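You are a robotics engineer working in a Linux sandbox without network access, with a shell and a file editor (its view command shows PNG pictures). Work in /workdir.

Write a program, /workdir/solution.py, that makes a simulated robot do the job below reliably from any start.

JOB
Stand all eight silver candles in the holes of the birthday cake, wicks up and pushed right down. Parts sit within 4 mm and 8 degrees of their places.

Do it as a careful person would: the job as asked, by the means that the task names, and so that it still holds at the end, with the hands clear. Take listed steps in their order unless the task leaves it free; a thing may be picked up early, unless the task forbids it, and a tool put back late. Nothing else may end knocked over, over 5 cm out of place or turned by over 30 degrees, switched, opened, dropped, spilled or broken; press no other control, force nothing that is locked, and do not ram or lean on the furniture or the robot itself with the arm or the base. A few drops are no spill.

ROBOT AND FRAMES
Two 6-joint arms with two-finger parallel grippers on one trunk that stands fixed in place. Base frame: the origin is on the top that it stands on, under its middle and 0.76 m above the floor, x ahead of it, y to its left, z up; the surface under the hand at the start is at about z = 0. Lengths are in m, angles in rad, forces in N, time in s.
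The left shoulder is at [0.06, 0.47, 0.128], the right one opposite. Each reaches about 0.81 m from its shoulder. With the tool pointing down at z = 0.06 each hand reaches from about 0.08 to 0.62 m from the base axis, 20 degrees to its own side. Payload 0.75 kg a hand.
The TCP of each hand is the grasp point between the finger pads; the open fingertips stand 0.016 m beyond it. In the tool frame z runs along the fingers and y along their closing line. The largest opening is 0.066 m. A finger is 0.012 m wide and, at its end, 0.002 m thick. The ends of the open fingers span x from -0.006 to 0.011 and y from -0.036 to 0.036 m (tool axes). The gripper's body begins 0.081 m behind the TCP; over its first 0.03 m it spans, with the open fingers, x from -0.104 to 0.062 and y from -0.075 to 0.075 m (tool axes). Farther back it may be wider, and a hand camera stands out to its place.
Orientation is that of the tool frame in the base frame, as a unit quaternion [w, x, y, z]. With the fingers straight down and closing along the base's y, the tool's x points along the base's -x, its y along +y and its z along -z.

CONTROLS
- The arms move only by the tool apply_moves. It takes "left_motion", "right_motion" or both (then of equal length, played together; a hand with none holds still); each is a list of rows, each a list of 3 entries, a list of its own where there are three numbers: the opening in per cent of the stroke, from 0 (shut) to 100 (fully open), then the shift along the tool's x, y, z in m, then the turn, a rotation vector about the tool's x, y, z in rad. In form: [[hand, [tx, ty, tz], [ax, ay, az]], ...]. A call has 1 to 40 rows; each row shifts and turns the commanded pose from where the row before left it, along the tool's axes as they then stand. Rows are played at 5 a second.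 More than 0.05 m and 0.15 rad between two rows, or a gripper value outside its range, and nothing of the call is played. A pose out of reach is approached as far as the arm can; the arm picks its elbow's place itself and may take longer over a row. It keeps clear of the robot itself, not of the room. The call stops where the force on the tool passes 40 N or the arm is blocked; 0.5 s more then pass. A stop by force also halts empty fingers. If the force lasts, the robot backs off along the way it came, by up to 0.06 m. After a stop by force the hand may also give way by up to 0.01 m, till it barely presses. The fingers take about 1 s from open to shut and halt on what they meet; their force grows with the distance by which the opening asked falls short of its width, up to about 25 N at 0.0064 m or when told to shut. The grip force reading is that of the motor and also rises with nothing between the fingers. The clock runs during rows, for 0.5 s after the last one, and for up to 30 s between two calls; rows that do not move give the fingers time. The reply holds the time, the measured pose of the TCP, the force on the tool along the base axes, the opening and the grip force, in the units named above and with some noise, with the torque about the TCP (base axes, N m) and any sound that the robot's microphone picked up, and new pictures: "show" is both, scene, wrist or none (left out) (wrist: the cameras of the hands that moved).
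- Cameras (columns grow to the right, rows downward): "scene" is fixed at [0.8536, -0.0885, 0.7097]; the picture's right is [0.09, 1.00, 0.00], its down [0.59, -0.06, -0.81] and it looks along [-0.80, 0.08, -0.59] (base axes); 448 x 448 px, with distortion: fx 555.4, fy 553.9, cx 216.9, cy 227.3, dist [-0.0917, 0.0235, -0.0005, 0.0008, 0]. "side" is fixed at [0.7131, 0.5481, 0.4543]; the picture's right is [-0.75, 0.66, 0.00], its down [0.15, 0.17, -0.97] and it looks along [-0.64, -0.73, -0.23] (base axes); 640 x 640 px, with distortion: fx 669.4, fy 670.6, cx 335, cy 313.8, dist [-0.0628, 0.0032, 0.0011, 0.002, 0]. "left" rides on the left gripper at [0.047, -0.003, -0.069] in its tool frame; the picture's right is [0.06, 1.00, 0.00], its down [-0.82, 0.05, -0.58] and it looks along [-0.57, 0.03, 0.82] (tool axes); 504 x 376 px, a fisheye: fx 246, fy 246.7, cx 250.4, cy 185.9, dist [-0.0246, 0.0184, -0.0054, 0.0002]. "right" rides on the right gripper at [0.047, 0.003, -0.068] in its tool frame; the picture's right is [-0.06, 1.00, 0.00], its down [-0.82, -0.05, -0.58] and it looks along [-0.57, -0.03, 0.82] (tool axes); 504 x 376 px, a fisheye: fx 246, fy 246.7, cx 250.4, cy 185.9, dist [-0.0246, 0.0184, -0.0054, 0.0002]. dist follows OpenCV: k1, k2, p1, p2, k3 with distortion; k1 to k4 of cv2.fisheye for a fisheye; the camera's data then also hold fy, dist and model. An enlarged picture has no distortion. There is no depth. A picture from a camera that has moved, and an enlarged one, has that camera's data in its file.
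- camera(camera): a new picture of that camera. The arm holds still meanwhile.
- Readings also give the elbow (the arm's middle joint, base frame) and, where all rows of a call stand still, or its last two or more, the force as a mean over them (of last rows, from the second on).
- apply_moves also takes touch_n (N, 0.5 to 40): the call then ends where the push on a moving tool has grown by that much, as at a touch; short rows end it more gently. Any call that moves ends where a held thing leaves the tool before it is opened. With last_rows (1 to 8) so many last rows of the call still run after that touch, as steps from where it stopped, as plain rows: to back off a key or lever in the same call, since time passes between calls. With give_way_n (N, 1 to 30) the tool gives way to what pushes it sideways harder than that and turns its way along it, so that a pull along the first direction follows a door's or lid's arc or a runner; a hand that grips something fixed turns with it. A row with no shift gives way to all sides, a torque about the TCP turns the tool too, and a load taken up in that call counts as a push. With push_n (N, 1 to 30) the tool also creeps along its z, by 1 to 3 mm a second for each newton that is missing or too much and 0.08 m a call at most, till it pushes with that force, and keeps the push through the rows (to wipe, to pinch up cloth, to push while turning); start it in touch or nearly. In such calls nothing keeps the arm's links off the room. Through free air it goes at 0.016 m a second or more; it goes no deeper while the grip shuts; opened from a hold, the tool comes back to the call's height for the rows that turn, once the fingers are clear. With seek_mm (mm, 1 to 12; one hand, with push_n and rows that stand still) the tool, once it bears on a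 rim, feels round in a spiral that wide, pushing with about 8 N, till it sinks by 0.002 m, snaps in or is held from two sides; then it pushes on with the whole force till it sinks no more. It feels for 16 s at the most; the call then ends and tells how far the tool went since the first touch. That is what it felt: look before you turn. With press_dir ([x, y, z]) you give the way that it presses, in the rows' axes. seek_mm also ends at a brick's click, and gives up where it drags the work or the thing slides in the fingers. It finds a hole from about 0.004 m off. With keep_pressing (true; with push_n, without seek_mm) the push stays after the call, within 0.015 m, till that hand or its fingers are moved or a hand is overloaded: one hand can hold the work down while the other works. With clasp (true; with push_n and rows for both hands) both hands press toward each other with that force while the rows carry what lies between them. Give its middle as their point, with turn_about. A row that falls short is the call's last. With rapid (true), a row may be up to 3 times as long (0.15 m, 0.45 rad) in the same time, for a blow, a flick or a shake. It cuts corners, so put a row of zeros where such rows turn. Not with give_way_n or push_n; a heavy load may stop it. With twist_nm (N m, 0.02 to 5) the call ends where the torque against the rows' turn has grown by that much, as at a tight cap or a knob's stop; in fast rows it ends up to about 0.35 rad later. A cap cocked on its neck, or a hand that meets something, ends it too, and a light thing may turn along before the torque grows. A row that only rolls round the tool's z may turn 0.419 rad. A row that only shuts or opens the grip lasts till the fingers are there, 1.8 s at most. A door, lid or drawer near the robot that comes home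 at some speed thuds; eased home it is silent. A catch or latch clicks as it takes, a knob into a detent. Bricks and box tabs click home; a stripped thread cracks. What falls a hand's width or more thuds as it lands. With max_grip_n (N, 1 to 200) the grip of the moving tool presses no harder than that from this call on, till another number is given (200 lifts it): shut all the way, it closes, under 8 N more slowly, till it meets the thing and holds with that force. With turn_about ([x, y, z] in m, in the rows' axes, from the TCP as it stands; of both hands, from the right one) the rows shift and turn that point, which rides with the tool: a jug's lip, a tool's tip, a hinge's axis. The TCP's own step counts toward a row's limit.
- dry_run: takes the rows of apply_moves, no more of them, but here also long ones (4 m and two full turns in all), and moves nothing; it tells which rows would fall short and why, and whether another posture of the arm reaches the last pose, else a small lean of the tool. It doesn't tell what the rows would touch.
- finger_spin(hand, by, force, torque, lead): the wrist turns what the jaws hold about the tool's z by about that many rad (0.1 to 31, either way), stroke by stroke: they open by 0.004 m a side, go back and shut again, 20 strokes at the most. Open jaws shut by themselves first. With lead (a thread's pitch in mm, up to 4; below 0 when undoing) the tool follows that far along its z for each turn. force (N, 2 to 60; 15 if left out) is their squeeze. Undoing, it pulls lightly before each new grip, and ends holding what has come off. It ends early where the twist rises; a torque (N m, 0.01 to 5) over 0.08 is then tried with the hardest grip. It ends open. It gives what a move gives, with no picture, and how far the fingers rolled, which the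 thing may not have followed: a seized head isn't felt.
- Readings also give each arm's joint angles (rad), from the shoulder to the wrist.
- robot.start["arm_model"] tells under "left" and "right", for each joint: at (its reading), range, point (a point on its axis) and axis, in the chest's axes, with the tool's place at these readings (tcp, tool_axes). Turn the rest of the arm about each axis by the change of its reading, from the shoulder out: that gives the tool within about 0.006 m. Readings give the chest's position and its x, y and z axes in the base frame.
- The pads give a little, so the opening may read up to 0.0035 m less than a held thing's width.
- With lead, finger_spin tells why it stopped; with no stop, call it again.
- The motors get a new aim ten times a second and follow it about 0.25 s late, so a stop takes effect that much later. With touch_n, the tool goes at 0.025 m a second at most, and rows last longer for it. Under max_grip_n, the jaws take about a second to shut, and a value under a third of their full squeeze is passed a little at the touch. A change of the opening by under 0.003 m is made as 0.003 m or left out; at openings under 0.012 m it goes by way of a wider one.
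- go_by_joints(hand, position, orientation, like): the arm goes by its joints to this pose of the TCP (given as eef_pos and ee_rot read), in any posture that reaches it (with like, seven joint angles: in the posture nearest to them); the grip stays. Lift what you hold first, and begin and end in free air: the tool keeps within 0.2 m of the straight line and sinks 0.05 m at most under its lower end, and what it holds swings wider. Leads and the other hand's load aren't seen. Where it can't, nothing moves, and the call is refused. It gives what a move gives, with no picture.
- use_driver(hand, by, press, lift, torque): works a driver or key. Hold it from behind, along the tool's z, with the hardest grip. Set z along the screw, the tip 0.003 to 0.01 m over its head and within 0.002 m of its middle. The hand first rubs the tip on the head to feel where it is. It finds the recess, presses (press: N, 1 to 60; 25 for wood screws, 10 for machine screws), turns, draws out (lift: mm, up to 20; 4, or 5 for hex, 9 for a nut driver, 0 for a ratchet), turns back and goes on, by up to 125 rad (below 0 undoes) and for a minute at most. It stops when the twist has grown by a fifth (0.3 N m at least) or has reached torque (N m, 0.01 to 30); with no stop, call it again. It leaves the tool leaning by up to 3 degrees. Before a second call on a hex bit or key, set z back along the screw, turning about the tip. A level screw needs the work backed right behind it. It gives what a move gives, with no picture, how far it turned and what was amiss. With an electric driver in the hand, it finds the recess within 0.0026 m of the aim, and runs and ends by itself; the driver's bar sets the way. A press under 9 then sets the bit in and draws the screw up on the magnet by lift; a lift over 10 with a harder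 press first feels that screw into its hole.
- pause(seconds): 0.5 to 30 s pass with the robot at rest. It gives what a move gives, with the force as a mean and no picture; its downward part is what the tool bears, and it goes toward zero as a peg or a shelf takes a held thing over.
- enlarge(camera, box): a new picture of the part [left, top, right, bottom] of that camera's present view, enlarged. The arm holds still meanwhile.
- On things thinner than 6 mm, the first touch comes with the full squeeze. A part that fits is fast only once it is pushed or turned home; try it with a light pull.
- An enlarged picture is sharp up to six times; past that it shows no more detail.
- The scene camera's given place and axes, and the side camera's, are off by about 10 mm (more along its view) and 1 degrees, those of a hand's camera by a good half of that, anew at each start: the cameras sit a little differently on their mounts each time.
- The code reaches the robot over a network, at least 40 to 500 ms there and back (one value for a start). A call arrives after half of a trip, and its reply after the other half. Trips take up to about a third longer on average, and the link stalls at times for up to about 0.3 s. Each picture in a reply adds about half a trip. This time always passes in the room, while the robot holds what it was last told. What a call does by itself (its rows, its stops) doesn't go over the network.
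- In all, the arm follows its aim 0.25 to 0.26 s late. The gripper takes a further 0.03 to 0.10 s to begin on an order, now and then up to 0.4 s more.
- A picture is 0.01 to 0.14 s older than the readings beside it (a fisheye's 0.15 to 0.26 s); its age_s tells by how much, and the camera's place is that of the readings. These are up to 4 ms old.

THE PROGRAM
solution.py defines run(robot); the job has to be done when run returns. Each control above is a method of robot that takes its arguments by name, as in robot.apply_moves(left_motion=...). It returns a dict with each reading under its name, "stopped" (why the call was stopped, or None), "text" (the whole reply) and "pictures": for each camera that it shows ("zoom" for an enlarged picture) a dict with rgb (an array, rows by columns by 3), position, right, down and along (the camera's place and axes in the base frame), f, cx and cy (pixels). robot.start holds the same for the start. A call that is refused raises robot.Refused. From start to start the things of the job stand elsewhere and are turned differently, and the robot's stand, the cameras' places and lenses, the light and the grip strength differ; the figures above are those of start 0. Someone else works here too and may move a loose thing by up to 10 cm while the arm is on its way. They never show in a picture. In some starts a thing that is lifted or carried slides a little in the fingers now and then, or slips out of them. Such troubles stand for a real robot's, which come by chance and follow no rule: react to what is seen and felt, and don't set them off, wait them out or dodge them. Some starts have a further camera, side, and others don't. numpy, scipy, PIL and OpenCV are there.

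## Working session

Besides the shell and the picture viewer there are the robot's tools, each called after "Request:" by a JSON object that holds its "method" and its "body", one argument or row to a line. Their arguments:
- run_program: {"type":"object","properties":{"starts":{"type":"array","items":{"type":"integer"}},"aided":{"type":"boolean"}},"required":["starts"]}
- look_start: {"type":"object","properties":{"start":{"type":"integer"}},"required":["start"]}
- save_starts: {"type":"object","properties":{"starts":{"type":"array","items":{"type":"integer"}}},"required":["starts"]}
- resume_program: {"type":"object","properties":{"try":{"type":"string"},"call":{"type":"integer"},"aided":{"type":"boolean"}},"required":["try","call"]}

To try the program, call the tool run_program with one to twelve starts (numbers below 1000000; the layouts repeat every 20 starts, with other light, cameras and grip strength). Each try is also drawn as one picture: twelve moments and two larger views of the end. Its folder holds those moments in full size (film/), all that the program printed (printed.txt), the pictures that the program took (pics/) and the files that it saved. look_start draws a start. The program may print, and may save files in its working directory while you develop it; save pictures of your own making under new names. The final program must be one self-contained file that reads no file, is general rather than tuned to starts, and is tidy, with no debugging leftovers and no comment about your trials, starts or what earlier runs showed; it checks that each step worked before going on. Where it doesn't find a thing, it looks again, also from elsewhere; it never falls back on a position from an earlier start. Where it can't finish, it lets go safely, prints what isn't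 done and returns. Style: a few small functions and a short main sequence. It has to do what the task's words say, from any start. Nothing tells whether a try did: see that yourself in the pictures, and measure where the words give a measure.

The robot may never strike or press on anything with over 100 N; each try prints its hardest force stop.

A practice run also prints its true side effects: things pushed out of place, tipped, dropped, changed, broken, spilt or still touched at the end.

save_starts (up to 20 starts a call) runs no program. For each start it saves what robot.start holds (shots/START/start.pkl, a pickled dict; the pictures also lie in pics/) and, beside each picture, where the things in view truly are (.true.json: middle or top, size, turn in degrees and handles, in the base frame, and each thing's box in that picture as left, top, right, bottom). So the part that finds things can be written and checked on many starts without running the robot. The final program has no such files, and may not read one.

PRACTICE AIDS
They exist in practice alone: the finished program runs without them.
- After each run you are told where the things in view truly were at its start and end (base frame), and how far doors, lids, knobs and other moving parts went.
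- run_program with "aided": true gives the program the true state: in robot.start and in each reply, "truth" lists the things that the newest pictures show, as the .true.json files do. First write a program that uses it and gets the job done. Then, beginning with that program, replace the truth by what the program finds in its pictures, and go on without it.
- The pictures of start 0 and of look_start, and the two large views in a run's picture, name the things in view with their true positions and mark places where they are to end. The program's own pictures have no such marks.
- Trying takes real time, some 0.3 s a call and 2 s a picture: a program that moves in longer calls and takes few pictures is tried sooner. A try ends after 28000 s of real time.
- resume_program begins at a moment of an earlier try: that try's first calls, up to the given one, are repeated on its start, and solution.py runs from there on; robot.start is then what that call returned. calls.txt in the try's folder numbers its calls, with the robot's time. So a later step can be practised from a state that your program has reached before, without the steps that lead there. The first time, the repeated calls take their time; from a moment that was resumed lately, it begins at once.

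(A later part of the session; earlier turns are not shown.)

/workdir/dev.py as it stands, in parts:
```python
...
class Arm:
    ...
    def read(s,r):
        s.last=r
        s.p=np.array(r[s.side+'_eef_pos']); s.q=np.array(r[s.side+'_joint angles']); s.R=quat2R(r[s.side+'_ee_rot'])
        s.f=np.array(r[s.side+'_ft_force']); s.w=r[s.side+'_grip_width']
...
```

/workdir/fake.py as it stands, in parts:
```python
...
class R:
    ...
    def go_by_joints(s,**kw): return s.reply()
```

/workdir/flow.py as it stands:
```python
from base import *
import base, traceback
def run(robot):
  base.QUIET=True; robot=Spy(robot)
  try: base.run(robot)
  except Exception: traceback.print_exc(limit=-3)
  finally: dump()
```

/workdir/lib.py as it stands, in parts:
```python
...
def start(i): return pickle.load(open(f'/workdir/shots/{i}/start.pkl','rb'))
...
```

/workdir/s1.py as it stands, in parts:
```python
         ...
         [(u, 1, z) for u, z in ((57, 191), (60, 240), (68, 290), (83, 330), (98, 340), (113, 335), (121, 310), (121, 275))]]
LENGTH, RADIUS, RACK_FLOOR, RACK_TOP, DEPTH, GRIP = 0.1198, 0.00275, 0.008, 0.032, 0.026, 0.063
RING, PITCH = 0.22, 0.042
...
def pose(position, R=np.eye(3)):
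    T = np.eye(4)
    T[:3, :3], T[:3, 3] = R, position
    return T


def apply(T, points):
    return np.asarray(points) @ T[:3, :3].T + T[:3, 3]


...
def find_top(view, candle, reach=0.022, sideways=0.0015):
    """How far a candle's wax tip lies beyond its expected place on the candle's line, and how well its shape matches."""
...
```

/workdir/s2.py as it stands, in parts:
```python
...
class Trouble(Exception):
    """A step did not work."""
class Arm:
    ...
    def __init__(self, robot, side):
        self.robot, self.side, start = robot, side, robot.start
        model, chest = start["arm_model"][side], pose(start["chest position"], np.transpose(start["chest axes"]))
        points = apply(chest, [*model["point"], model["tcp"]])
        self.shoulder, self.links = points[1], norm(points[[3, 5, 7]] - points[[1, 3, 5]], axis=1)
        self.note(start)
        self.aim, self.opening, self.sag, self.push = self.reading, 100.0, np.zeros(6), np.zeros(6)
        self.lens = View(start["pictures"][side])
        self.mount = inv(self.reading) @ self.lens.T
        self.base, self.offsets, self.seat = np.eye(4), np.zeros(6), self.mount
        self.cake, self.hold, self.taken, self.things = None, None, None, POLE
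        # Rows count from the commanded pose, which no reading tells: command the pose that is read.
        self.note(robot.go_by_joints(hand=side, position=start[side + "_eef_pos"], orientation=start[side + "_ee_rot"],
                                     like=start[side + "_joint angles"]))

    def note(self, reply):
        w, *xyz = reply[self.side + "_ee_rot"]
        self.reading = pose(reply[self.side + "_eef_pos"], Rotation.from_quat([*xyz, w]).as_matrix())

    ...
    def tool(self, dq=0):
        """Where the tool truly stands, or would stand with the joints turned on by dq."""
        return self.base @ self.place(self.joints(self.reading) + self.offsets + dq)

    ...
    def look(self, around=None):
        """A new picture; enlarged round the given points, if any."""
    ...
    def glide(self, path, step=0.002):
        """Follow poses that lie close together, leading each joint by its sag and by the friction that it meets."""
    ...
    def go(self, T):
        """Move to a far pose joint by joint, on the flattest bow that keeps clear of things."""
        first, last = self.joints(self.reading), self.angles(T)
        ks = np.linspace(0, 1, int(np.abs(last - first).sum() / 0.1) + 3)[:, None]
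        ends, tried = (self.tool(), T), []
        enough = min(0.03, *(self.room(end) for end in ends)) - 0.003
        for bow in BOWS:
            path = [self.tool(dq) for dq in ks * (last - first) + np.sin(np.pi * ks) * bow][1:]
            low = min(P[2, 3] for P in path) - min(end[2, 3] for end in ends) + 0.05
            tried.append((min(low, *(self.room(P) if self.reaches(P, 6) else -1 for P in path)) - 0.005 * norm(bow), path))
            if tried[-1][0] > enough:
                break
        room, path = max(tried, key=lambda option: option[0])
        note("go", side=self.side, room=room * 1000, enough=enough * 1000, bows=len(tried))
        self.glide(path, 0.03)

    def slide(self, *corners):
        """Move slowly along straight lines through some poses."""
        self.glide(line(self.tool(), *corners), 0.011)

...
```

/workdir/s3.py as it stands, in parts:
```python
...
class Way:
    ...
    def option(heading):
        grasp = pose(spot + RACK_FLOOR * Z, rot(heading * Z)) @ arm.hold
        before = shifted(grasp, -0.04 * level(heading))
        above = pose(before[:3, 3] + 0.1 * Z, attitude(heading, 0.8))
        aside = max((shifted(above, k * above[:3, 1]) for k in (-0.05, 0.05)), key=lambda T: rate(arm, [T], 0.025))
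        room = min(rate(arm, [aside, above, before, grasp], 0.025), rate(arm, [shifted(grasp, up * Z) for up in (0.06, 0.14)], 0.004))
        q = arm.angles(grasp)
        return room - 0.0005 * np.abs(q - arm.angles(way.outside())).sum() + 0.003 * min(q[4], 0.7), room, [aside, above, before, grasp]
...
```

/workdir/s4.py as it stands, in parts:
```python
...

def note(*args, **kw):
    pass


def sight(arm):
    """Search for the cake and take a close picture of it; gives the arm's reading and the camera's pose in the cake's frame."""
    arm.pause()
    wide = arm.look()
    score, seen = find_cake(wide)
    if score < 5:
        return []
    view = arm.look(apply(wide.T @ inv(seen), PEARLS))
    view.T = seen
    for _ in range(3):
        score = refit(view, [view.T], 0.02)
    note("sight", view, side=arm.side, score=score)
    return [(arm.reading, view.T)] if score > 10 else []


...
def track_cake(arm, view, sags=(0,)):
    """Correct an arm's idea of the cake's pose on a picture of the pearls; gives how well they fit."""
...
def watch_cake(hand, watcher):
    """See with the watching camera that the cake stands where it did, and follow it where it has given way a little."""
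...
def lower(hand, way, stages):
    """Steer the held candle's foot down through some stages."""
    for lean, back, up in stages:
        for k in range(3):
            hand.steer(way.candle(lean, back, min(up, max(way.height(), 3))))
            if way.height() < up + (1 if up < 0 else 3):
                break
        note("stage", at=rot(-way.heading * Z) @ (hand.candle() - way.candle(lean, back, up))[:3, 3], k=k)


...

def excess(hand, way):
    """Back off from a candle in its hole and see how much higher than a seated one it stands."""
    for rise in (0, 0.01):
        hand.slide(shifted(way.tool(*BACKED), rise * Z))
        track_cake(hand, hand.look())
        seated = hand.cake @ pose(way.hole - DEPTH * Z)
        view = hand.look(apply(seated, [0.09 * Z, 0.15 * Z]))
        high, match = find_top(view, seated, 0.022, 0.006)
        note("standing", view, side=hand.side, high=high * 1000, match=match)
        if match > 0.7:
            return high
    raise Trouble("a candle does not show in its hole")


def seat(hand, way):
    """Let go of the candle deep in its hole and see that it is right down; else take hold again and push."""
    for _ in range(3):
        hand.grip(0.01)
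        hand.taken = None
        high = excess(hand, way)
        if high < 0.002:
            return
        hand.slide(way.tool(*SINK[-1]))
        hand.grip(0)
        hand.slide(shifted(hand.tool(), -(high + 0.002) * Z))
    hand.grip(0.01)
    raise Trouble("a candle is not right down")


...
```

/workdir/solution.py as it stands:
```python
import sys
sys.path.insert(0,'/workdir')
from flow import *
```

```bash
cd /workdir && cat t22.py rep.py lg.py ld.py; python rep.py 044; ls runs | tail -30
```

```text
import sys
from ld import *
# run:tag:index[:view] ...
ims=[]
for a in sys.argv[3:]:
    r,tag,i,*k=a.split(':'); L=[e for e in load(r) if e[0]==tag][int(i)]; v=L[1][int(k[0]) if k else 0]
    print(a,{k:(np.round(x,3) if not isinstance(x,str) else x) for k,x in L[2].items()})
    h=int(sys.argv[2]); im=cv2.resize(v.rgb,(int(v.rgb.shape[1]*h/v.rgb.shape[0]),h),interpolation=cv2.INTER_CUBIC); ims.append(im)
c=int(sys.argv[1]); W=max(i.shape[1] for i in ims); ims=[np.pad(i,((0,0),(0,W-i.shape[1]),(0,0))) for i in ims]
while len(ims)%c: ims.append(0*ims[0])
cv2.imwrite('viz/a.png',np.vstack([np.hstack(ims[i:i+c]) for i in range(0,len(ims),c)])[...,::-1])
import pickle,sys,glob,numpy as np
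np.set_printoptions(precision=1,suppress=True,linewidth=200)
for d in sum([sorted(glob.glob(f'runs/{a}*')) for a in sys.argv[1:]],[]):
    out=d[5:]+':'
    for tag,v,kw in pickle.load(open(f'{d}/log.pkl','rb')):
        if tag=='hole': out+=' | '+kw['name']
        if tag=='dip' and not kw.get('first'): out+=' %.1f/%.1f'%(kw['depth'],np.linalg.norm(kw['miss'])*1e3)
        if tag=='glance' and (abs(kw['slide'])>4.5 or kw['match']<.7): out+=' slide%.0f(%.2f)'%(kw['slide'],kw['match'])
        if tag=='measure' and (np.linalg.norm(kw['gap'])>.006 or kw['score']<.45 or kw['match']<.75): out+=' GAP%s%.2f(%.2f)'%(kw['gap']*1e3,kw['score'],kw['match'])
        if tag=='track' and kw['score']<5: out+=' LOST-%s(%.1f)'%(kw['side'],kw['score'])
        if tag=='above' and (np.linalg.norm(kw['gap'])>.006 or min(kw['scores'])<.4): out+=' RACK%s%s'%(kw['gap'][:2]*1e3,np.round(kw['scores']*100))
        if tag=='learn' and kw['misfit']>.8: out+=' misfit%.1f'%kw['misfit']
        if tag=='standing' and (kw['match']<.72 or abs(kw['high']+2)>2): out+=' STAND%.1f(%.2f)'%(kw['high'],kw['match'])
        if tag=='missed': out+=' MISSED'
        if tag=='stage' and kw.get('drawn'): out+=' D'
        if tag=='sunk' and kw['by']>1.2: out+=' sunk%.1f@%.0f'%(kw['by'],kw['depth'])
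        if tag=='trouble': out+=' TROUBLE(%s)'%kw['what']
    print(out)
import pickle,sys,numpy as np
np.set_printoptions(precision=2,suppress=True,linewidth=200)
# lg.py run holes [skip tags]
L=pickle.load(open(f'runs/{sys.argv[1]}/log.pkl','rb')); name='-'; cnt={}
skip=sys.argv[3].split(',') if len(sys.argv)>3 else ['go','stage','sight']
MM=('gap','moved','foot','at','miss','first','last','cake')
for tag,v,kw in L:
    i=cnt[tag]=cnt.get(tag,-1)+1
    if tag=='hole': name=kw['name']
    if name in sys.argv[2] and tag not in skip:
        print(tag,i,*['%s=%s'%(k,np.round(x*1e3,1) if k in MM else np.round(np.degrees(x),1) if k=='axis' else x if isinstance(x,str) else np.round(x,2)) for k,x in kw.items() if k not in('hole','candle')])
import pickle,cv2,numpy as np
_g={}; exec(open('/workdir/s1.py').read(),_g); View=_g['View']
def load(d):
    out=[]
    for tag,vs,kw in pickle.load(open(f'/workdir/runs/{d}/log.pkl','rb')):
        V=[]
        for s in vs:
            v=View.__new__(View); v.__dict__.update(s); v.rgb=cv2.imdecode(s['rgb'],1); v.light=np.sqrt(v.rgb.astype(np.float32)/255); V.append(v)
        out.append((tag,V,kw))
    return out
044_start42: | H LOST-right(1.2) D 2.0/0.7 | G LOST-right(3.4) D 2.1/0.3 sunk2.6@4 MISSED LOST-right(4.6) D 2.1/0.4 | F D 3.6/0.6 | E D 4.1/0.7 | D D 2.9/0.8 | C D 3.0/1.1 | B D 1.9/1.0 | A slide15(0.61) D 3.4/1.2
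044_start43: | H LOST-right(2.1) D 3.2/0.6 | G D 3.1/0.7 sunk1.4@4 | F LOST-right(2.7) D 3.5/0.7 | E D LOST-right(4.6) 2.7/1.0 | D D 2.8/1.0 | C D -0.2/2.3 MISSED D 2.6/1.0 | B D 4.0/0.5 | A D 2.0/1.3
044_start44: | H LOST-right(3.7) D D 2.5/0.2 | G LOST-right(4.1) D 3.7/0.7 | F LOST-right(4.9) D 2.4/0.1 STAND-3.0(0.61) STAND-2.0(0.56) TROUBLE(a candle does not show in its hole) | E D D 2.4/0.8 | D D 2.8/0.5 sunk1.4@7 | C D 2.6/0.9 | B D 3.0/0.6 | A D 3.8/0.7 STAND-4.2(0.84)
044_start45: misfit1.6 | H LOST-right(3.4) D D 2.8/0.7 STAND0.0(0.88) | G LOST-right(4.2) D 3.6/0.8 | F D 1.8/0.5 | E D 3.2/1.0 | D D 2.1/0.8 | C D 2.9/0.8 | B D 2.5/1.1 | A D 3.7/1.2
044_start46: | H LOST-right(2.0) D 2.9/0.5 | G LOST-right(1.2) D 2.1/0.7 sunk1.5@6 | F D 2.7/0.3 | E D 2.3/0.9 | D slide6(0.86) slide6(0.91) D 2.8/1.5 sunk1.4@6 | C D 2.9/0.8 | B D 3.1/1.0 | A D 3.0/1.2
044_start60: | H LOST-right(1.9) D 4.0/0.9 | G D 1.5/1.0 | F D 3.1/0.4 | E D 1.8/1.0 | D D 2.3/0.9 | C D 2.5/1.0 | B D 2.5/0.8 | A D 3.8/0.8
032_start31
033_start33
033_start34
033_start35
033_start36
035_start36
035_start37
035_start38
035_start39
035_start40
035_start41
038_start37
038_start39
038_start40
038_start41
039_start37
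039_start40
040_start40
041_start40
042_start37
043_start37
043_start39
043_start40
043_start41
044_start42
044_start43
044_start44
044_start45
044_start46
044_start60
```

```bash
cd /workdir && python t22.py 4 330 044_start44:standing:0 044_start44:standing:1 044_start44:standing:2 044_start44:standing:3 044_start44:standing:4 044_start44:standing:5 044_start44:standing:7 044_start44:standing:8
```

```text
044_start44:standing:0 {'side': 'right', 'high': np.float64(-3.25), 'match': np.float32(0.896)}
044_start44:standing:1 {'side': 'right', 'high': np.float64(-1.0), 'match': np.float32(0.852)}
044_start44:standing:2 {'side': 'right', 'high': np.float64(-3.0), 'match': np.float32(0.613)}
044_start44:standing:3 {'side': 'right', 'high': np.float64(-2.0), 'match': np.float32(0.56)}
044_start44:standing:4 {'side': 'right', 'high': np.float64(-1.0), 'match': np.float32(0.859)}
044_start44:standing:5 {'side': 'right', 'high': np.float64(-2.0), 'match': np.float32(0.918)}
044_start44:standing:7 {'side': 'right', 'high': np.float64(-3.25), 'match': np.float32(0.832)}
044_start44:standing:8 {'side': 'right', 'high': np.float64(-4.25), 'match': np.float32(0.84)}
```

View /workdir/viz/a.png

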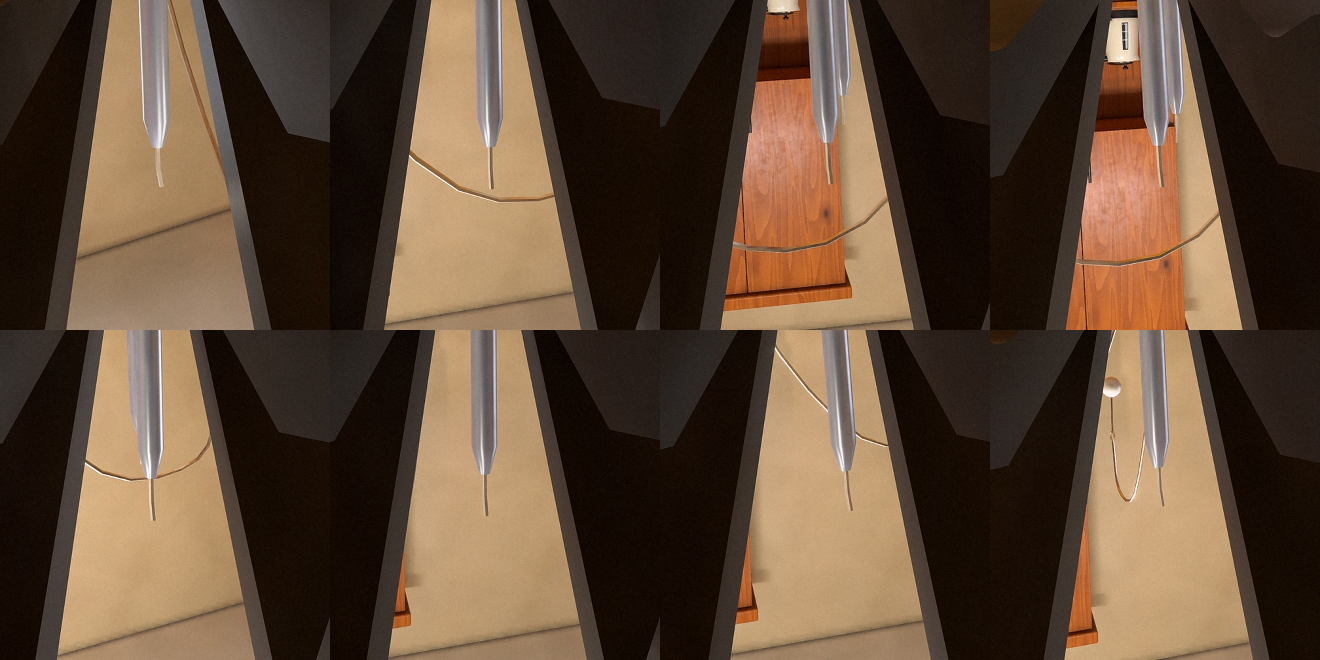

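```bash
cd /workdir && rm -rf bak3 && mkdir bak3 && cp s?.py base.py bak3/ && python - <<'E'
import re
s=open('s4.py').read()
old=s[s.index('def excess('):s.index('def seat(')]
new='''def excess(hand, watcher, way):
    """Back off from a candle in its hole and see, with either camera, how much higher than a seated one it stands."""
    hand.slide(way.tool(*BACKED))
    watch_cake(hand, watcher)
    track_cake(hand, hand.look())
    sights = []
    for arm in (hand, watcher):
        seated = arm.cake @ pose(way.hole - DEPTH * Z)
        view = arm.look(apply(seated, [0.09 * Z, 0.15 * Z]))
        sights.append(find_top(view, seated, 0.022, 0.006))
        note("standing", view, side=arm.side, high=sights[-1][0] * 1000, match=sights[-1][1], seated=seated)
    high, match = max(sights, key=lambda seen: seen[1])
    if match < 0.7 and abs(sights[0][0] - sights[1][0]) > 0.004:
        raise Trouble("a candle does not show in its hole")
    return high


'''
s=s.replace(old,new).replace('def seat(hand, way):','def seat(hand, watcher, way):').replace('excess(hand, way)','excess(hand, watcher, way)').replace('        seat(hand, way)','        seat(hand, watcher, way)')
s=s.replace('''        for k in range(3):
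            hand.steer''','''        for _ in range(3):
            hand.steer''').replace('[:3, 3], k=k)','[:3, 3], k=_)')
open('s4.py','w').write(s)
s=open('s2.py').read()
s=s.replace('self.note(','self.read(').replace('def note(self, reply)','def read(self, reply)')
s=s.replace('''        room, path = max(tried, key=lambda option: option[0])
        note("go", side=self.side, room=room * 1000, enough=enough * 1000, bows=len(tried))
        self.glide(path, 0.03)''','''        note("go", side=self.side, room=max(o[0] for o in tried) * 1000, enough=enough * 1000, bows=len(tried))
        self.glide(max(tried, key=lambda option: option[0])[1], 0.03)''')
s=s.replace('''        self.read(robot.go_by_joints(hand=side, position=start[side + "_eef_pos"], orientation=start[side + "_ee_rot"],
                                     like''','''        self.read(robot.go_by_joints(hand=side, position=start[side + "_eef_pos"], orientation=start[side + "_ee_rot"],
                                     like''')
open('s2.py','w').write(s)
s=open('s1.py').read()
s=s.replace('LENGTH, RADIUS, RACK_FLOOR, RACK_TOP, DEPTH, GRIP = 0.1198, 0.00275, 0.008, 0.032, 0.026, 0.063','LENGTH, RADIUS, RACK_FLOOR, DEPTH, GRIP = 0.1198, 0.00275, 0.008, 0.026, 0.063')
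open('s1.py','w').write(s)
E
grep -n "\.note(" *.py | head; cat t19.py fake.py; cat t37.py
```

```text
base.py:14:        A=Arm.__new__(Arm); A.__dict__.update(a); A.robot=robot; A.note(robot.start); A.aim=A.reading; out.append(A)
core.py:174:        self.note(start)
core.py:246:            self.note(reply)
s2_old.py:13:        self.note(start)
s2_old.py:89:            self.note(reply)
s2_old.py:121:        self.note(self.robot.pause(seconds=0.5))
t35.py:14:        A.note(kw['reply']); j=np.array(kw['reply']['right_joint angles']); n+=1
from fake import *
base.QUIET=True
R.Refused=KeyError
for i in map(int,sys.argv[1:]):
    r=R(i); T=[t for t in truth(i) if 'size' in t]
    y=max(t['centre'][1] for t in T if 'pearl' in t['name'])-0.0805
    row=np.array(sorted([t['centre'] for t in T if 'silver' in t['name']],key=lambda c:c[1]))*[1,1,0]
    cake=pose([0.47,y,0])
    base.sight=lambda arm: [(arm.reading,inv(cake)@arm.reading@arm.mount)]
    Arm.look=lambda s,around=None: None
    base.find_row=lambda v,c:(row[8-c:],np.ones(c))
    base.spot_candle=lambda v,spot,reach:spot
    base.glance=lambda *h:0
    base.track_cake=base.watch_cake=lambda *a:0
    base.find_top=lambda *a:(0,1)
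    base.inspect=lambda *a: 0
    out=[]
    def note(tag,*v,**kw):
        if tag=='hole': out.append('|'+kw['name'])
        if tag=='way' and kw['room']<15: out.append('way%.0f'%kw['room'])
        if tag=='plan': out.append('%d(%.0f)'%(round(kw['heading']),kw['room']))
        if tag=='go' and (kw['bows']>40 or kw['room']<15): out.append('GO-%s:%d/%d/%d'%(kw['side'],kw['room'],kw['enough'],kw['bows']))
    base.note=note
    base.run(r)
    print(i,r.n,r.rows,*out,flush=True)
# kinematic dry run: no pictures
import sys
import base
from base import *
from lib import start, truth
class R:
    def __init__(s,i):
        s.start=start(i); s.T={}; s.n=0; s.rows=0
        for side in('left','right'):
            w,*xyz=s.start[side+'_ee_rot']; s.T[side]=pose(s.start[side+'_eef_pos'],Rotation.from_quat([*xyz,w]).as_matrix())
        s.trace=[]
    def reply(s):
        r={'stopped':None}
        for side,T in s.T.items():
            r[side+'_eef_pos']=T[:3,3]; r[side+'_ee_rot']=np.roll(Rotation.from_matrix(T[:3,:3]).as_quat(),1)
        return r
    def apply_moves(s,**kw):
        s.n+=1
        for side in s.T:
            for g,t,a in kw.get(side+'_motion',[]):
                assert norm(t)<=.05 and norm(a)<=.15,(t,a)
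                s.T[side]=s.T[side]@pose(t,rot(a)); s.trace.append((side,g,s.T[side])); s.rows+=1
        return s.reply()
    def pause(s,seconds): return s.reply()
    def go_by_joints(s,**kw): return s.reply()
import pickle,glob,sys,numpy as np
for d in sorted(glob.glob('runs/%s*'%sys.argv[1])):
    out=d[5:]
    for t,v,kw in pickle.load(open(d+'/log.pkl','rb')):
        if t=='hole': out+=' |'
        if t=='glance': out+=' gl%.1f'%kw['slide']
        if t=='measure' and kw['slide']: out+=' %.1f'%kw['slide']
        if t=='way': out+=' [%.0f r%.1f]'%(kw['angles'][0],kw['room'])
    print(out)
```

```bash
cd /workdir && sed -i 's/A.note(robot.start)/A.read(robot.start)/' base.py && cp solution.py wrapper.py && cat > build.py <<'E'
# assemble final.py from s1..s4 without the dev logging
import re,ast
src='\n\n'.join(open('s%d.py'%i).read().strip('\n')+'\n' for i in (1,2,3,4))
src=src.replace('def note(*args, **kw):\n    pass\n\n\n','')
src=''.join(l for l in src.splitlines(True) if not l.lstrip().startswith('note('))
src=re.sub(r'\n{4,}','\n\n\n',src)
ast.parse(src); assert 'note' not in src
open('final.py','w').write(src); print(len(src.splitlines()),'lines; longest',max(map(len,src.splitlines())))
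E
python build.py && python -m pyflakes final.py 2>&1 | head; sed -i 's/base.find_top=lambda \*a:(0,1)/base.find_top=lambda *a:(0,1)/' t19.py; python t19.py 3
```

```text
937 lines; longest 165
python3.13: No module named pyflakes
3 323 3623 |H way1 way4 100(16) way7 |G 20(16) |F 30(16) |E 30(16) |D 30(16) |C 40(16) |B 45(16) |A 50(16)
```

Request:
{"method": "run_program", "body": {
  "starts": [47,48,49,50,51,52,53,54]
}}

```text
start 47: the program ran to its end; ended at 1037 s after 586 calls; force stops 0; side effects: none; picture: runs/045_start47/film.png
truly, at the start (base frame, m): silver birthday candle middle [0.24, 0.099, 0.072], turned 170.0 degrees; silver birthday candle middle [0.233, 0.058, 0.072], turned 170.0 degrees; silver birthday candle middle [0.225, 0.017, 0.072], turned 170.0 degrees; silver birthday candle middle [0.218, -0.025, 0.072], turned 170.0 degrees; silver birthday candle middle [0.21, -0.066, 0.072], turned 170.0 degrees; silver birthday candle middle [0.203, -0.107, 0.072], turned 170.0 degrees; silver birthday candle middle [0.195, -0.148, 0.072], turned 170.0 degrees; silver birthday candle middle [0.188, -0.19, 0.072], turned 170.0 degrees; pearl cake pick middle [0.496, -0.138, 0.242], turned -90.0 degrees; chocolate birthday cake middle [0.47, -0.07, 0.157], turned 0.0 degrees; pearl cake pick middle [0.561, -0.066, 0.252], turned 0.0 degrees; pearl cake pick middle [0.496, 0.01, 0.237], turned 90.0 degrees; greeting card middle [0.501, 0.52, 0.074], turned -85.0 degrees; black mobile phone middle [0.29, 0.44, 0.005], turned -80.0 degrees; phone side button middle [0.324, 0.408, 0.005], slid to -0.0 (shut 0.0, open 0.001); glass cake stand middle [0.47, -0.07, 0.053], turned 180.0 degrees
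truly, at the end (base frame, m): silver birthday candle middle [0.398, -0.105, 0.229], turned 148.0 degrees; silver birthday candle middle [0.398, -0.036, 0.229], turned 151.0 degrees; silver birthday candle middle [0.43, -0.138, 0.229], turned 153.0 degrees; silver birthday candle middle [0.43, -0.071, 0.229], turned 166.0 degrees; silver birthday candle middle [0.43, -0.002, 0.229], turned -153.0 degrees; silver birthday candle middle [0.472, -0.15, 0.229], turned 174.0 degrees; silver birthday candle middle [0.471, 0.009, 0.229], turned 166.0 degrees; silver birthday candle middle [0.519, -0.138, 0.229], turned 148.0 degrees; pearl cake pick middle [0.507, -0.137, 0.241], turned -78.0 degrees; chocolate birthday cake middle [0.47, -0.071, 0.157], turned 0.0 degrees; lighter safety slide middle [0.285, -0.28, 0.011], slid to -0.0 (shut 0.0, open 0.008); red candle lighter middle [0.305, -0.304, 0.011], turned 20.0 degrees; pearl cake pick middle [0.561, -0.074, 0.252], turned -11.0 degrees; lighter trigger middle [0.289, -0.314, 0.011], slid to -0.0 (shut 0.0, open 0.007); greeting card middle [0.501, 0.52, 0.074], turned -85.0 degrees; black mobile phone middle [0.29, 0.44, 0.005], turned -80.0 degrees
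truly, parts that move: phone side button slides from 0 (shut) to 1 (open) mm: -0 at the start, -0 to -0 on the way, -0 at the end; lighter trigger slides from 0 (shut) to 7 (open) mm: -0 at the start, -0 to -0 on the way, -0 at the end; camera shutter button slides from 0 (shut) to 2 (open) mm: -0 at the start, -0 to -0 on the way, -0 at the end; lighter safety slide slides from 0 (shut) to 8 (open) mm: -0 at the start, -0 to -0 on the way, -0 at the end; camera power button slides from 0 (shut) to 2 (open) mm: -0 at the start, -0 to -0 on the way, -0 at the end; camera battery flap turns from 0 (shut) to 110 (open) degrees: 0 at the start, 0 to 0 on the way, 0 at the end; blue flip cap turns from 0 (shut) to 170 (open) degrees: 170 at the start, 170 to 170 on the way, 170 at the end; candle box lid turns from 0 (shut) to 170 (open) degrees: -0 at the start, -0 to -0 on the way, -0 at the end

start 48: the program ran to its end; ended at 1082 s after 589 calls; force stops 0; side effects: none; picture: runs/045_start48/film.png
truly, at the start (base frame, m): silver birthday candle middle [0.251, 0.133, 0.072], turned 166.0 degrees; silver birthday candle middle [0.241, 0.092, 0.072], turned 166.0 degrees; silver birthday candle middle [0.231, 0.051, 0.072], turned 166.0 degrees; silver birthday candle middle [0.221, 0.01, 0.072], turned 166.0 degrees; silver birthday candle middle [0.211, -0.03, 0.072], turned 166.0 degrees; silver birthday candle middle [0.201, -0.071, 0.072], turned 166.0 degrees; silver birthday candle middle [0.191, -0.112, 0.072], turned 166.0 degrees; silver birthday candle middle [0.181, -0.153, 0.072], turned 166.0 degrees; pearl cake pick middle [0.496, -0.138, 0.242], turned -90.0 degrees; pearl cake pick middle [0.496, 0.01, 0.237],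 turned 90.0 degrees; chocolate birthday cake middle [0.47, -0.07, 0.157], turned 0.0 degrees; pearl cake pick middle [0.561, -0.066, 0.252], turned 0.0 degrees; glass cake stand middle [0.47, -0.07, 0.053], turned 180.0 degrees; wooden candle block middle [0.216, -0.01, 0.016], turned -104.0 degrees; lighter safety slide middle [0.285, -0.28, 0.011], slid to -0.0 (shut 0.0, open 0.008); red candle lighter middle [0.305, -0.304, 0.011], turned 20.0 degrees
truly, at the end (base frame, m): silver birthday candle middle [0.395, -0.104, 0.229], turned 151.0 degrees; silver birthday candle middle [0.397, -0.035, 0.229], turned 149.0 degrees; silver birthday candle middle [0.429, -0.138, 0.229], turned 147.0 degrees; silver birthday candle middle [0.429, -0.071, 0.229], turned 151.0 degrees; silver birthday candle middle [0.43, -0.003, 0.229], turned 163.0 degrees; silver birthday candle middle [0.471, -0.15, 0.229], turned 156.0 degrees; silver birthday candle middle [0.472, 0.009, 0.229], turned -176.0 degrees; silver birthday candle middle [0.519, -0.138, 0.229], turned 144.0 degrees; pearl cake pick middle [0.484, -0.137, 0.241], turned -102.0 degrees; chocolate birthday cake middle [0.47, -0.07, 0.157], turned 0.0 degrees; lighter safety slide middle [0.285, -0.28, 0.011], slid to -0.0 (shut 0.0, open 0.008); pearl cake pick middle [0.484, 0.009, 0.236], turned 101.0 degrees; red candle lighter middle [0.305, -0.304, 0.011], turned 20.0 degrees; lighter trigger middle [0.289, -0.314, 0.011], slid to -0.0 (shut 0.0, open 0.007); greeting card middle [0.501, 0.52, 0.074], turned -85.0 degrees; pearl cake pick middle [0.561, -0.067, 0.252], turned -1.0 degrees
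truly, parts that move: lighter safety slide slides from 0 (shut) to 8 (open) mm: -0 at the start, -0 to -0 on the way, -0 at the end; phone side button slides from 0 (shut) to 1 (open) mm: -0 at the start, -0 to -0 on the way, -0 at the end; lighter trigger slides from 0 (shut) to 7 (open) mm: -0 at the start, -0 to -0 on the way, -0 at the end; camera power button slides from 0 (shut) to 2 (open) mm: -0 at the start, -0 to -0 on the way, -0 at the end; camera shutter button slides from 0 (shut) to 2 (open) mm: -0 at the start, -0 to -0 on the way, -0 at the end; camera lens slides from 0 (shut) to 18 (open) mm: 0 at the start, 0 to 0 on the way, 0 at the end; camera battery flap turns from 0 (shut) to 110 (open) degrees: 0 at the start, 0 to 0 on the way, 0 at the end; candle box lid turns from 0 (shut) to 170 (open) degrees: -0 at the start, -0 to -0 on the way, -0 at the end

start 49: the program ran to its end; ended at 1257 s after 624 calls; force stops 0; side effects: none; picture: runs/045_start49/film.png
truly, at the start (base frame, m): silver birthday candle middle [0.216, 0.06, 0.072], turned 167.0 degrees; silver birthday candle middle [0.207, 0.019, 0.072], turned 167.0 degrees; silver birthday candle middle [0.198, -0.022, 0.072], turned 167.0 degrees; silver birthday candle middle [0.188, -0.063, 0.072], turned 167.0 degrees; silver birthday candle middle [0.179, -0.104, 0.072], turned 167.0 degrees; silver birthday candle middle [0.17, -0.144, 0.072], turned 167.0 degrees; silver birthday candle middle [0.16, -0.185, 0.072], turned 167.0 degrees; silver birthday candle middle [0.151, -0.226, 0.072], turned 167.0 degrees; pearl cake pick middle [0.496, -0.188, 0.242], turned -90.0 degrees; chocolate birthday cake middle [0.47, -0.12, 0.157], turned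 0.0 degrees; greeting card middle [0.501, 0.47, 0.074], turned -85.0 degrees; pearl cake pick middle [0.496, -0.04, 0.237], turned 90.0 degrees; black mobile phone middle [0.29, 0.39, 0.005], turned -80.0 degrees; pearl cake pick middle [0.561, -0.116, 0.252], turned 0.0 degrees; phone side button middle [0.324, 0.358, 0.005], slid to -0.0 (shut 0.0, open 0.001); lighter safety slide middle [0.285, -0.33, 0.011], slid to -0.0 (shut 0.0, open 0.008)
truly, at the end (base frame, m): silver birthday candle middle [0.397, -0.156, 0.229], turned 147.0 degrees; silver birthday candle middle [0.398, -0.086, 0.229], turned 153.0 degrees; silver birthday candle middle [0.43, -0.189, 0.229], turned 152.0 degrees; silver birthday candle middle [0.43, -0.121, 0.229], turned 154.0 degrees; silver birthday candle middle [0.429, -0.053, 0.229], turned 162.0 degrees; silver birthday candle middle [0.472, -0.2, 0.229], turned 173.0 degrees; silver birthday candle middle [0.472, -0.041, 0.229], turned 155.0 degrees; silver birthday candle middle [0.52, -0.189, 0.229], turned 147.0 degrees; pearl cake pick middle [0.485, -0.187, 0.241], turned -102.0 degrees; chocolate birthday cake middle [0.47, -0.121, 0.157], turned 0.0 degrees; pearl cake pick middle [0.561, -0.124, 0.252], turned -11.0 degrees; pearl cake pick middle [0.508, -0.041, 0.236], turned 79.0 degrees; greeting card middle [0.501, 0.47, 0.074], turned -85.0 degrees; lighter safety slide middle [0.285, -0.33, 0.011], slid to -0.0 (shut 0.0, open 0.008); glass cake stand middle [0.47, -0.12, 0.053], turned 180.0 degrees; black mobile phone middle [0.29, 0.39, 0.005], turned -80.0 degrees
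truly, parts that move: phone side button slides from 0 (shut) to 1 (open) mm: -0 at the start, -0 to -0 on the way, -0 at the end; lighter safety slide slides from 0 (shut) to 8 (open) mm: -0 at the start, -0 to -0 on the way, -0 at the end; lighter trigger slides from 0 (shut) to 7 (open) mm: -0 at the start, -0 to -0 on the way, -0 at the end; camera shutter button slides from 0 (shut) to 2 (open) mm: -0 at the start, -0 to -0 on the way, -0 at the end; camera power button slides from 0 (shut) to 2 (open) mm: -0 at the start, -0 to -0 on the way, -0 at the end; camera battery flap turns from 0 (shut) to 110 (open) degrees: 0 at the start, 0 to 0 on the way, 0 at the end; candle box lid turns from 0 (shut) to 170 (open) degrees: -0 at the start, -0 to -0 on the way, -0 at the end

start 50: the program ran to its end; ended at 1060 s after 632 calls; force stops 0; side effects: none; picture: runs/045_start50/film.png
truly, at the start (base frame, m): silver birthday candle middle [0.237, 0.16, 0.072], turned 175.0 degrees; silver birthday candle middle [0.233, 0.118, 0.072], turned 175.0 degrees; silver birthday candle middle [0.229, 0.076, 0.072], turned 175.0 degrees; silver birthday candle middle [0.226, 0.034, 0.072], turned 175.0 degrees; silver birthday candle middle [0.222, -0.007, 0.072], turned 175.0 degrees; silver birthday candle middle [0.219, -0.049, 0.072], turned 175.0 degrees; silver birthday candle middle [0.215, -0.091, 0.072], turned 175.0 degrees; silver birthday candle middle [0.211, -0.133, 0.072], turned 175.0 degrees; pearl cake pick middle [0.496, -0.138, 0.242], turned -90.0 degrees; pearl cake pick middle [0.496, 0.01, 0.237], turned 90.0 degrees; chocolate birthday cake middle [0.47, -0.07, 0.157], turned 0.0 degrees; pearl cake pick middle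 [0.561, -0.066, 0.252], turned 0.0 degrees; wooden candle block middle [0.224, 0.014, 0.016], turned -95.0 degrees; glass cake stand middle [0.47, -0.07, 0.053], turned 180.0 degrees; lighter safety slide middle [0.285, -0.28, 0.011], slid to -0.0 (shut 0.0, open 0.008); red candle lighter middle [0.305, -0.304, 0.011], turned 20.0 degrees
truly, at the end (base frame, m): silver birthday candle middle [0.397, -0.107, 0.229], turned 147.0 degrees; silver birthday candle middle [0.397, -0.037, 0.229], turned 142.0 degrees; silver birthday candle middle [0.429, -0.139, 0.229], turned 148.0 degrees; silver birthday candle middle [0.429, -0.071, 0.229], turned 152.0 degrees; silver birthday candle middle [0.428, -0.004, 0.229], turned -178.0 degrees; silver birthday candle middle [0.472, -0.151, 0.229], turned 173.0 degrees; silver birthday candle middle [0.47, 0.009, 0.229], turned 172.0 degrees; silver birthday candle middle [0.52, -0.138, 0.229], turned 168.0 degrees; pearl cake pick middle [0.506, -0.137, 0.241], turned -79.0 degrees; chocolate birthday cake middle [0.469, -0.071, 0.157], turned 0.0 degrees; lighter safety slide middle [0.285, -0.28, 0.011], slid to -0.0 (shut 0.0, open 0.008); red candle lighter middle [0.305, -0.304, 0.011], turned 20.0 degrees; lighter trigger middle [0.289, -0.314, 0.011], slid to -0.0 (shut 0.0, open 0.007); pearl cake pick middle [0.56, -0.073, 0.252], turned -11.0 degrees; pearl cake pick middle [0.482, 0.009, 0.236], turned 102.0 degrees; greeting card middle [0.501, 0.52, 0.074], turned -85.0 degrees
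truly, parts that move: lighter safety slide slides from 0 (shut) to 8 (open) mm: -0 at the start, -0 to -0 on the way, -0 at the end; lighter trigger slides from 0 (shut) to 7 (open) mm: -0 at the start, -0 to -0 on the way, -0 at the end; phone side button slides from 0 (shut) to 1 (open) mm: -0 at the start, -0 to -0 on the way, -0 at the end; camera shutter button slides from 0 (shut) to 2 (open) mm: -0 at the start, -0 to -0 on the way, -0 at the end; camera lens slides from 0 (shut) to 18 (open) mm: 0 at the start, 0 to 0 on the way, 0 at the end; camera battery flap turns from 0 (shut) to 110 (open) degrees: 0 at the start, 0 to 0 on the way, 0 at the end; camera power button slides from 0 (shut) to 2 (open) mm: -0 at the start, -0 to -0 on the way, -0 at the end; candle box lid turns from 0 (shut) to 170 (open) degrees: -0 at the start, -0 to -0 on the way, -0 at the end

start 51: the program ran to its end; ended at 1023 s after 637 calls; force stops 0; side effects: none; picture: runs/045_start51/film.png
truly, at the start (base frame, m): silver birthday candle middle [0.22, 0.118, 0.072], turned -180.0 degrees; silver birthday candle middle [0.22, 0.076, 0.072], turned -180.0 degrees; silver birthday candle middle [0.22, 0.034, 0.072], turned -180.0 degrees; silver birthday candle middle [0.22, -0.008, 0.072], turned -180.0 degrees; silver birthday candle middle [0.221, -0.05, 0.072], turned -180.0 degrees; silver birthday candle middle [0.221, -0.092, 0.072], turned -180.0 degrees; silver birthday candle middle [0.221, -0.134, 0.072], turned -180.0 degrees; silver birthday candle middle [0.221, -0.176, 0.072], turned -180.0 degrees; pearl cake pick middle [0.496, -0.188, 0.242], turned -90.0 degrees; pearl cake pick middle [0.496, -0.04, 0.237], turned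 90.0 degrees; chocolate birthday cake middle [0.47, -0.12, 0.157], turned 0.0 degrees; pearl cake pick middle [0.561, -0.116, 0.252], turned 0.0 degrees; greeting card middle [0.501, 0.47, 0.074], turned -85.0 degrees; black mobile phone middle [0.29, 0.39, 0.005], turned -80.0 degrees; wooden candle block middle [0.22, -0.029, 0.016], turned -90.0 degrees; glass cake stand middle [0.47, -0.12, 0.053], turned 180.0 degrees
truly, at the end (base frame, m): silver birthday candle middle [0.398, -0.155, 0.229], turned 152.0 degrees; silver birthday candle middle [0.398, -0.085, 0.229], turned 152.0 degrees; silver birthday candle middle [0.429, -0.189, 0.229], turned 169.0 degrees; silver birthday candle middle [0.43, -0.12, 0.229], turned 169.0 degrees; silver birthday candle middle [0.43, -0.053, 0.229], turned -180.0 degrees; silver birthday candle middle [0.472, -0.201, 0.229], turned 164.0 degrees; silver birthday candle middle [0.472, -0.041, 0.229], turned -171.0 degrees; silver birthday candle middle [0.52, -0.189, 0.229], turned -171.0 degrees; pearl cake pick middle [0.507, -0.187, 0.241], turned -79.0 degrees; chocolate birthday cake middle [0.47, -0.12, 0.157], turned 0.0 degrees; pearl cake pick middle [0.56, -0.123, 0.252], turned -11.0 degrees; pearl cake pick middle [0.508, -0.041, 0.236], turned 79.0 degrees; greeting card middle [0.501, 0.47, 0.074], turned -85.0 degrees; lighter safety slide middle [0.285, -0.33, 0.011], slid to -0.0 (shut 0.0, open 0.008); glass cake stand middle [0.47, -0.12, 0.053], turned -180.0 degrees; red candle lighter middle [0.305, -0.354, 0.011], turned 20.0 degrees
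truly, parts that move: phone side button slides from 0 (shut) to 1 (open) mm: -0 at the start, -0 to -0 on the way, -0 at the end; lighter trigger slides from 0 (shut) to 7 (open) mm: -0 at the start, -0 to -0 on the way, -0 at the end; lighter safety slide slides from 0 (shut) to 8 (open) mm: -0 at the start, -0 to -0 on the way, -0 at the end; candle box lid turns from 0 (shut) to 170 (open) degrees: -0 at the start, -0 to -0 on the way, -0 at the end; camera battery flap turns from 0 (shut) to 110 (open) degrees: 0 at the start, 0 to 0 on the way, 0 at the end; camera shutter button slides from 0 (shut) to 2 (open) mm: -0 at the start, -0 to -0 on the way, -0 at the end; camera power button slides from 0 (shut) to 2 (open) mm: -0 at the start, -0 to -0 on the way, -0 at the end

start 52: the program ran to its end; ended at 1792 s after 842 calls; force stops 0; side effects: none; picture: runs/045_start52/film.png
truly, at the start (base frame, m): silver birthday candle middle [0.236, 0.195, 0.072], turned -180.0 degrees; silver birthday candle middle [0.236, 0.153, 0.072], turned -180.0 degrees; silver birthday candle middle [0.236, 0.111, 0.072], turned -180.0 degrees; silver birthday candle middle [0.236, 0.069, 0.072], turned -180.0 degrees; silver birthday candle middle [0.236, 0.027, 0.072], turned -180.0 degrees; silver birthday candle middle [0.237, -0.015, 0.072], turned -180.0 degrees; silver birthday candle middle [0.237, -0.057, 0.072], turned -180.0 degrees; silver birthday candle middle [0.237, -0.099, 0.072], turned -180.0 degrees; blue flip cap middle [0.172, -0.621, 0.197], turned to 170.0 degrees (shut 0.0, open 170.0); camera power button middle [0.242, -0.448, 0.06], slid to -0.0 (shut 0.0, open 0.002); camera shutter button middle [0.218, -0.441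, 0.06], slid to -0.0 (shut 0.0, open 0.002); pearl cake pick middle [0.496, 0.011, 0.237], turned 90.0 degrees; blue shaker lid middle [0.124, -0.629, 0.179], turned 180.0 degrees; black compact camera middle [0.25, -0.45, 0.03], turned -15.0 degrees; camera battery flap middle [0.2, -0.437, 0.029], turned to 0.0 degrees (shut 0.0, open 110.0); camera wrist strap middle [0.359, -0.472, 0.002]
truly, at the end (base frame, m): silver birthday candle middle [0.329, -0.193, 0.003], turned 114.0 degrees; silver birthday candle middle [0.398, -0.105, 0.229], turned 161.0 degrees; silver birthday candle middle [0.43, -0.138, 0.229], turned 151.0 degrees; silver birthday candle middle [0.43, -0.071, 0.229], turned 167.0 degrees; silver birthday candle middle [0.43, -0.002, 0.229], turned 175.0 degrees; silver birthday candle middle [0.471, -0.15, 0.229], turned 177.0 degrees; silver birthday candle middle [0.472, 0.01, 0.229], turned 172.0 degrees; silver birthday candle middle [0.519, -0.138, 0.229], turned -156.0 degrees; pearl cake pick middle [0.507, -0.137, 0.241], turned -79.0 degrees; chocolate birthday cake middle [0.47, -0.07, 0.157], turned 0.0 degrees; lighter safety slide middle [0.285, -0.28, 0.011], slid to -0.0 (shut 0.0, open 0.008); red candle lighter middle [0.305, -0.304, 0.011], turned 20.0 degrees; pearl cake pick middle [0.561, -0.073, 0.252], turned -12.0 degrees; lighter trigger middle [0.29, -0.313, 0.011], slid to -0.0 (shut 0.0, open 0.007); greeting card middle [0.501, 0.52, 0.074], turned -85.0 degrees; pearl cake pick middle [0.502, 0.01, 0.236], turned 85.0 degrees
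truly, parts that move: blue flip cap turns from 0 (shut) to 170 (open) degrees: 170 at the start, 170 to 170 on the way, 170 at the end; camera power button slides from 0 (shut) to 2 (open) mm: -0 at the start, -0 to -0 on the way, -0 at the end; camera shutter button slides from 0 (shut) to 2 (open) mm: -0 at the start, -0 to -0 on the way, -0 at the end; camera battery flap turns from 0 (shut) to 110 (open) degrees: 0 at the start, 0 to 0 on the way, 0 at the end; lighter safety slide slides from 0 (shut) to 8 (open) mm: -0 at the start, -0 to -0 on the way, -0 at the end; lighter trigger slides from 0 (shut) to 7 (open) mm: -0 at the start, -0 to -0 on the way, -0 at the end; phone side button slides from 0 (shut) to 1 (open) mm: -0 at the start, -0 to -0 on the way, -0 at the end; candle box lid turns from 0 (shut) to 170 (open) degrees: -0 at the start, -0 to -0 on the way, -0 at the end
Trouble: the right arm was held up (None)
Trouble: the hand is empty
Trouble: a candle is not where it stood
Trouble: no candle is left in the rack
Trouble: a candle is not where it stood
Trouble: no candle is left in the rack
Trouble: no candle is left in the rack
Trouble: a candle is not where it stood
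Trouble: no candle is left in the rack
Trouble: no candle is left in the rack
Not done: 1 of the 8 candles are not known to stand right down in the cake.

start 53: the program ran to its end; ended at 42 s after 20 calls; force stops 0; side effects: none; picture: runs/045_start53/film.png
truly, at the start (base frame, m): silver birthday candle middle [0.222, 0.095, 0.072], turned 179.0 degrees; silver birthday candle middle [0.221, 0.053, 0.072], turned 179.0 degrees; silver birthday candle middle [0.22, 0.011, 0.072], turned 179.0 degrees; silver birthday candle middle [0.219, -0.031, 0.072], turned 179.0 degrees; silver birthday candle middle [0.218, -0.073, 0.072], turned 179.0 degrees; silver birthday candle middle [0.217, -0.115, 0.072], turned 179.0 degrees; silver birthday candle middle [0.216, -0.157, 0.072], turned 179.0 degrees; silver birthday candle middle [0.215, -0.199, 0.072], turned 179.0 degrees; pearl cake pick middle [0.496, -0.188, 0.242], turned -90.0 degrees; chocolate birthday cake middle [0.47, -0.12, 0.157], turned 0.0 degrees; pearl cake pick middle [0.496, -0.04, 0.237], turned 90.0 degrees; pearl cake pick middle [0.561, -0.116, 0.252], turned 0.0 degrees; greeting card middle [0.501, 0.47, 0.074], turned -85.0 degrees; glass cake stand middle [0.47, -0.12, 0.053], turned 180.0 degrees; black mobile phone middle [0.29, 0.39, 0.005], turned -80.0 degrees; phone side button middle [0.324, 0.358, 0.005], slid to -0.0 (shut 0.0, open 0.001)
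truly, at the end (base frame, m): silver birthday candle middle [0.222, 0.095, 0.072], turned 179.0 degrees; silver birthday candle middle [0.221, 0.053, 0.072], turned 179.0 degrees; silver birthday candle middle [0.22, 0.011, 0.072], turned 179.0 degrees; silver birthday candle middle [0.219, -0.031, 0.072], turned 179.0 degrees; silver birthday candle middle [0.218, -0.073, 0.072], turned 179.0 degrees; silver birthday candle middle [0.217, -0.115, 0.072], turned 179.0 degrees; silver birthday candle middle [0.216, -0.157, 0.072], turned 179.0 degrees; silver birthday candle middle [0.215, -0.199, 0.072], turned 179.0 degrees; pearl cake pick middle [0.496, -0.188, 0.242], turned -90.0 degrees; pearl cake pick middle [0.496, -0.04, 0.237], turned 90.0 degrees; chocolate birthday cake middle [0.47, -0.12, 0.157], turned 0.0 degrees; pearl cake pick middle [0.561, -0.116, 0.252], turned 0.0 degrees; lighter safety slide middle [0.285, -0.33, 0.011], slid to -0.0 (shut 0.0, open 0.008); glass cake stand middle [0.47, -0.12, 0.053], turned 180.0 degrees; red candle lighter middle [0.305, -0.354, 0.011], turned 20.0 degrees; lighter trigger middle [0.289, -0.364, 0.011], slid to -0.0 (shut 0.0, open 0.007)
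truly, parts that move: phone side button slides from 0 (shut) to 1 (open) mm: -0 at the start, -0 to -0 on the way, -0 at the end; lighter safety slide slides from 0 (shut) to 8 (open) mm: -0 at the start, -0 to -0 on the way, -0 at the end; lighter trigger slides from 0 (shut) to 7 (open) mm: -0 at the start, -0 to -0 on the way, -0 at the end
Stopped: the left camera does not find the cake
Not done: 8 of the 8 candles are not known to stand right down in the cake.

start 54: the program ran to its end; ended at 1126 s after 592 calls; force stops 0; side effects: none; picture: runs/045_start54/film.png
truly, at the start (base frame, m): silver birthday candle middle [0.253, 0.096, 0.072], turned 160.0 degrees; silver birthday candle middle [0.238, 0.056, 0.072], turned 160.0 degrees; silver birthday candle middle [0.224, 0.017, 0.072], turned 160.0 degrees; silver birthday candle middle [0.209, -0.023, 0.072], turned 160.0 degrees; silver birthday candle middle [0.194, -0.062, 0.072], turned 160.0 degrees; silver birthday candle middle [0.18, -0.101, 0.072], turned 160.0 degrees; silver birthday candle middle [0.165, -0.141, 0.072], turned 160.0 degrees; silver birthday candle middle [0.151, -0.18, 0.072], turned 160.0 degrees; pearl cake pick middle [0.496, -0.138, 0.242], turned -90.0 degrees; chocolate birthday cake middle [0.47, -0.07, 0.157], turned 0.0 degrees; pearl cake pick middle [0.561, -0.066, 0.252], turned 0.0 degrees; pearl cake pick middle [0.496, 0.01, 0.237], turned 90.0 degrees; greeting card middle [0.501, 0.52, 0.074], turned -85.0 degrees; black mobile phone middle [0.29, 0.44, 0.005], turned -80.0 degrees; lighter safety slide middle [0.285, -0.28, 0.011], slid to -0.0 (shut 0.0, open 0.008); glass cake stand middle [0.47, -0.07, 0.053], turned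 180.0 degrees
truly, at the end (base frame, m): silver birthday candle middle [0.398, -0.106, 0.229], turned 142.0 degrees; silver birthday candle middle [0.397, -0.036, 0.229], turned 147.0 degrees; silver birthday candle middle [0.429, -0.139, 0.229], turned 148.0 degrees; silver birthday candle middle [0.43, -0.071, 0.229], turned 142.0 degrees; silver birthday candle middle [0.43, -0.003, 0.229], turned 151.0 degrees; silver birthday candle middle [0.472, -0.15, 0.229], turned 148.0 degrees; silver birthday candle middle [0.471, 0.009, 0.229], turned 169.0 degrees; silver birthday candle middle [0.52, -0.139, 0.229], turned 125.0 degrees; pearl cake pick middle [0.507, -0.137, 0.241], turned -78.0 degrees; chocolate birthday cake middle [0.47, -0.071, 0.157], turned 0.0 degrees; pearl cake pick middle [0.483, 0.009, 0.236], turned 102.0 degrees; lighter safety slide middle [0.285, -0.28, 0.011], slid to -0.0 (shut 0.0, open 0.008); greeting card middle [0.501, 0.52, 0.074], turned -85.0 degrees; red candle lighter middle [0.305, -0.304, 0.011], turned 20.0 degrees; pearl cake pick middle [0.56, -0.073, 0.252], turned -11.0 degrees; lighter trigger middle [0.289, -0.314, 0.011], slid to -0.0 (shut 0.0, open 0.007)
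truly, parts that move: lighter safety slide slides from 0 (shut) to 8 (open) mm: -0 at the start, -0 to -0 on the way, -0 at the end; lighter trigger slides from 0 (shut) to 7 (open) mm: -0 at the start, -0 to -0 on the way, -0 at the end; phone side button slides from 0 (shut) to 1 (open) mm: -0 at the start, -0 to -0 on the way, -0 at the end; camera power button slides from 0 (shut) to 2 (open) mm: -0 at the start, -0 to -0 on the way, -0 at the end; camera shutter button slides from 0 (shut) to 2 (open) mm: -0 at the start, -0 to -0 on the way, -0 at the end; camera battery flap turns from 0 (shut) to 110 (open) degrees: 0 at the start, 0 to 0 on the way, 0 at the end; candle box lid turns from 0 (shut) to 170 (open) degrees: -0 at the start, -0 to -0 on the way, -0 at the end
```

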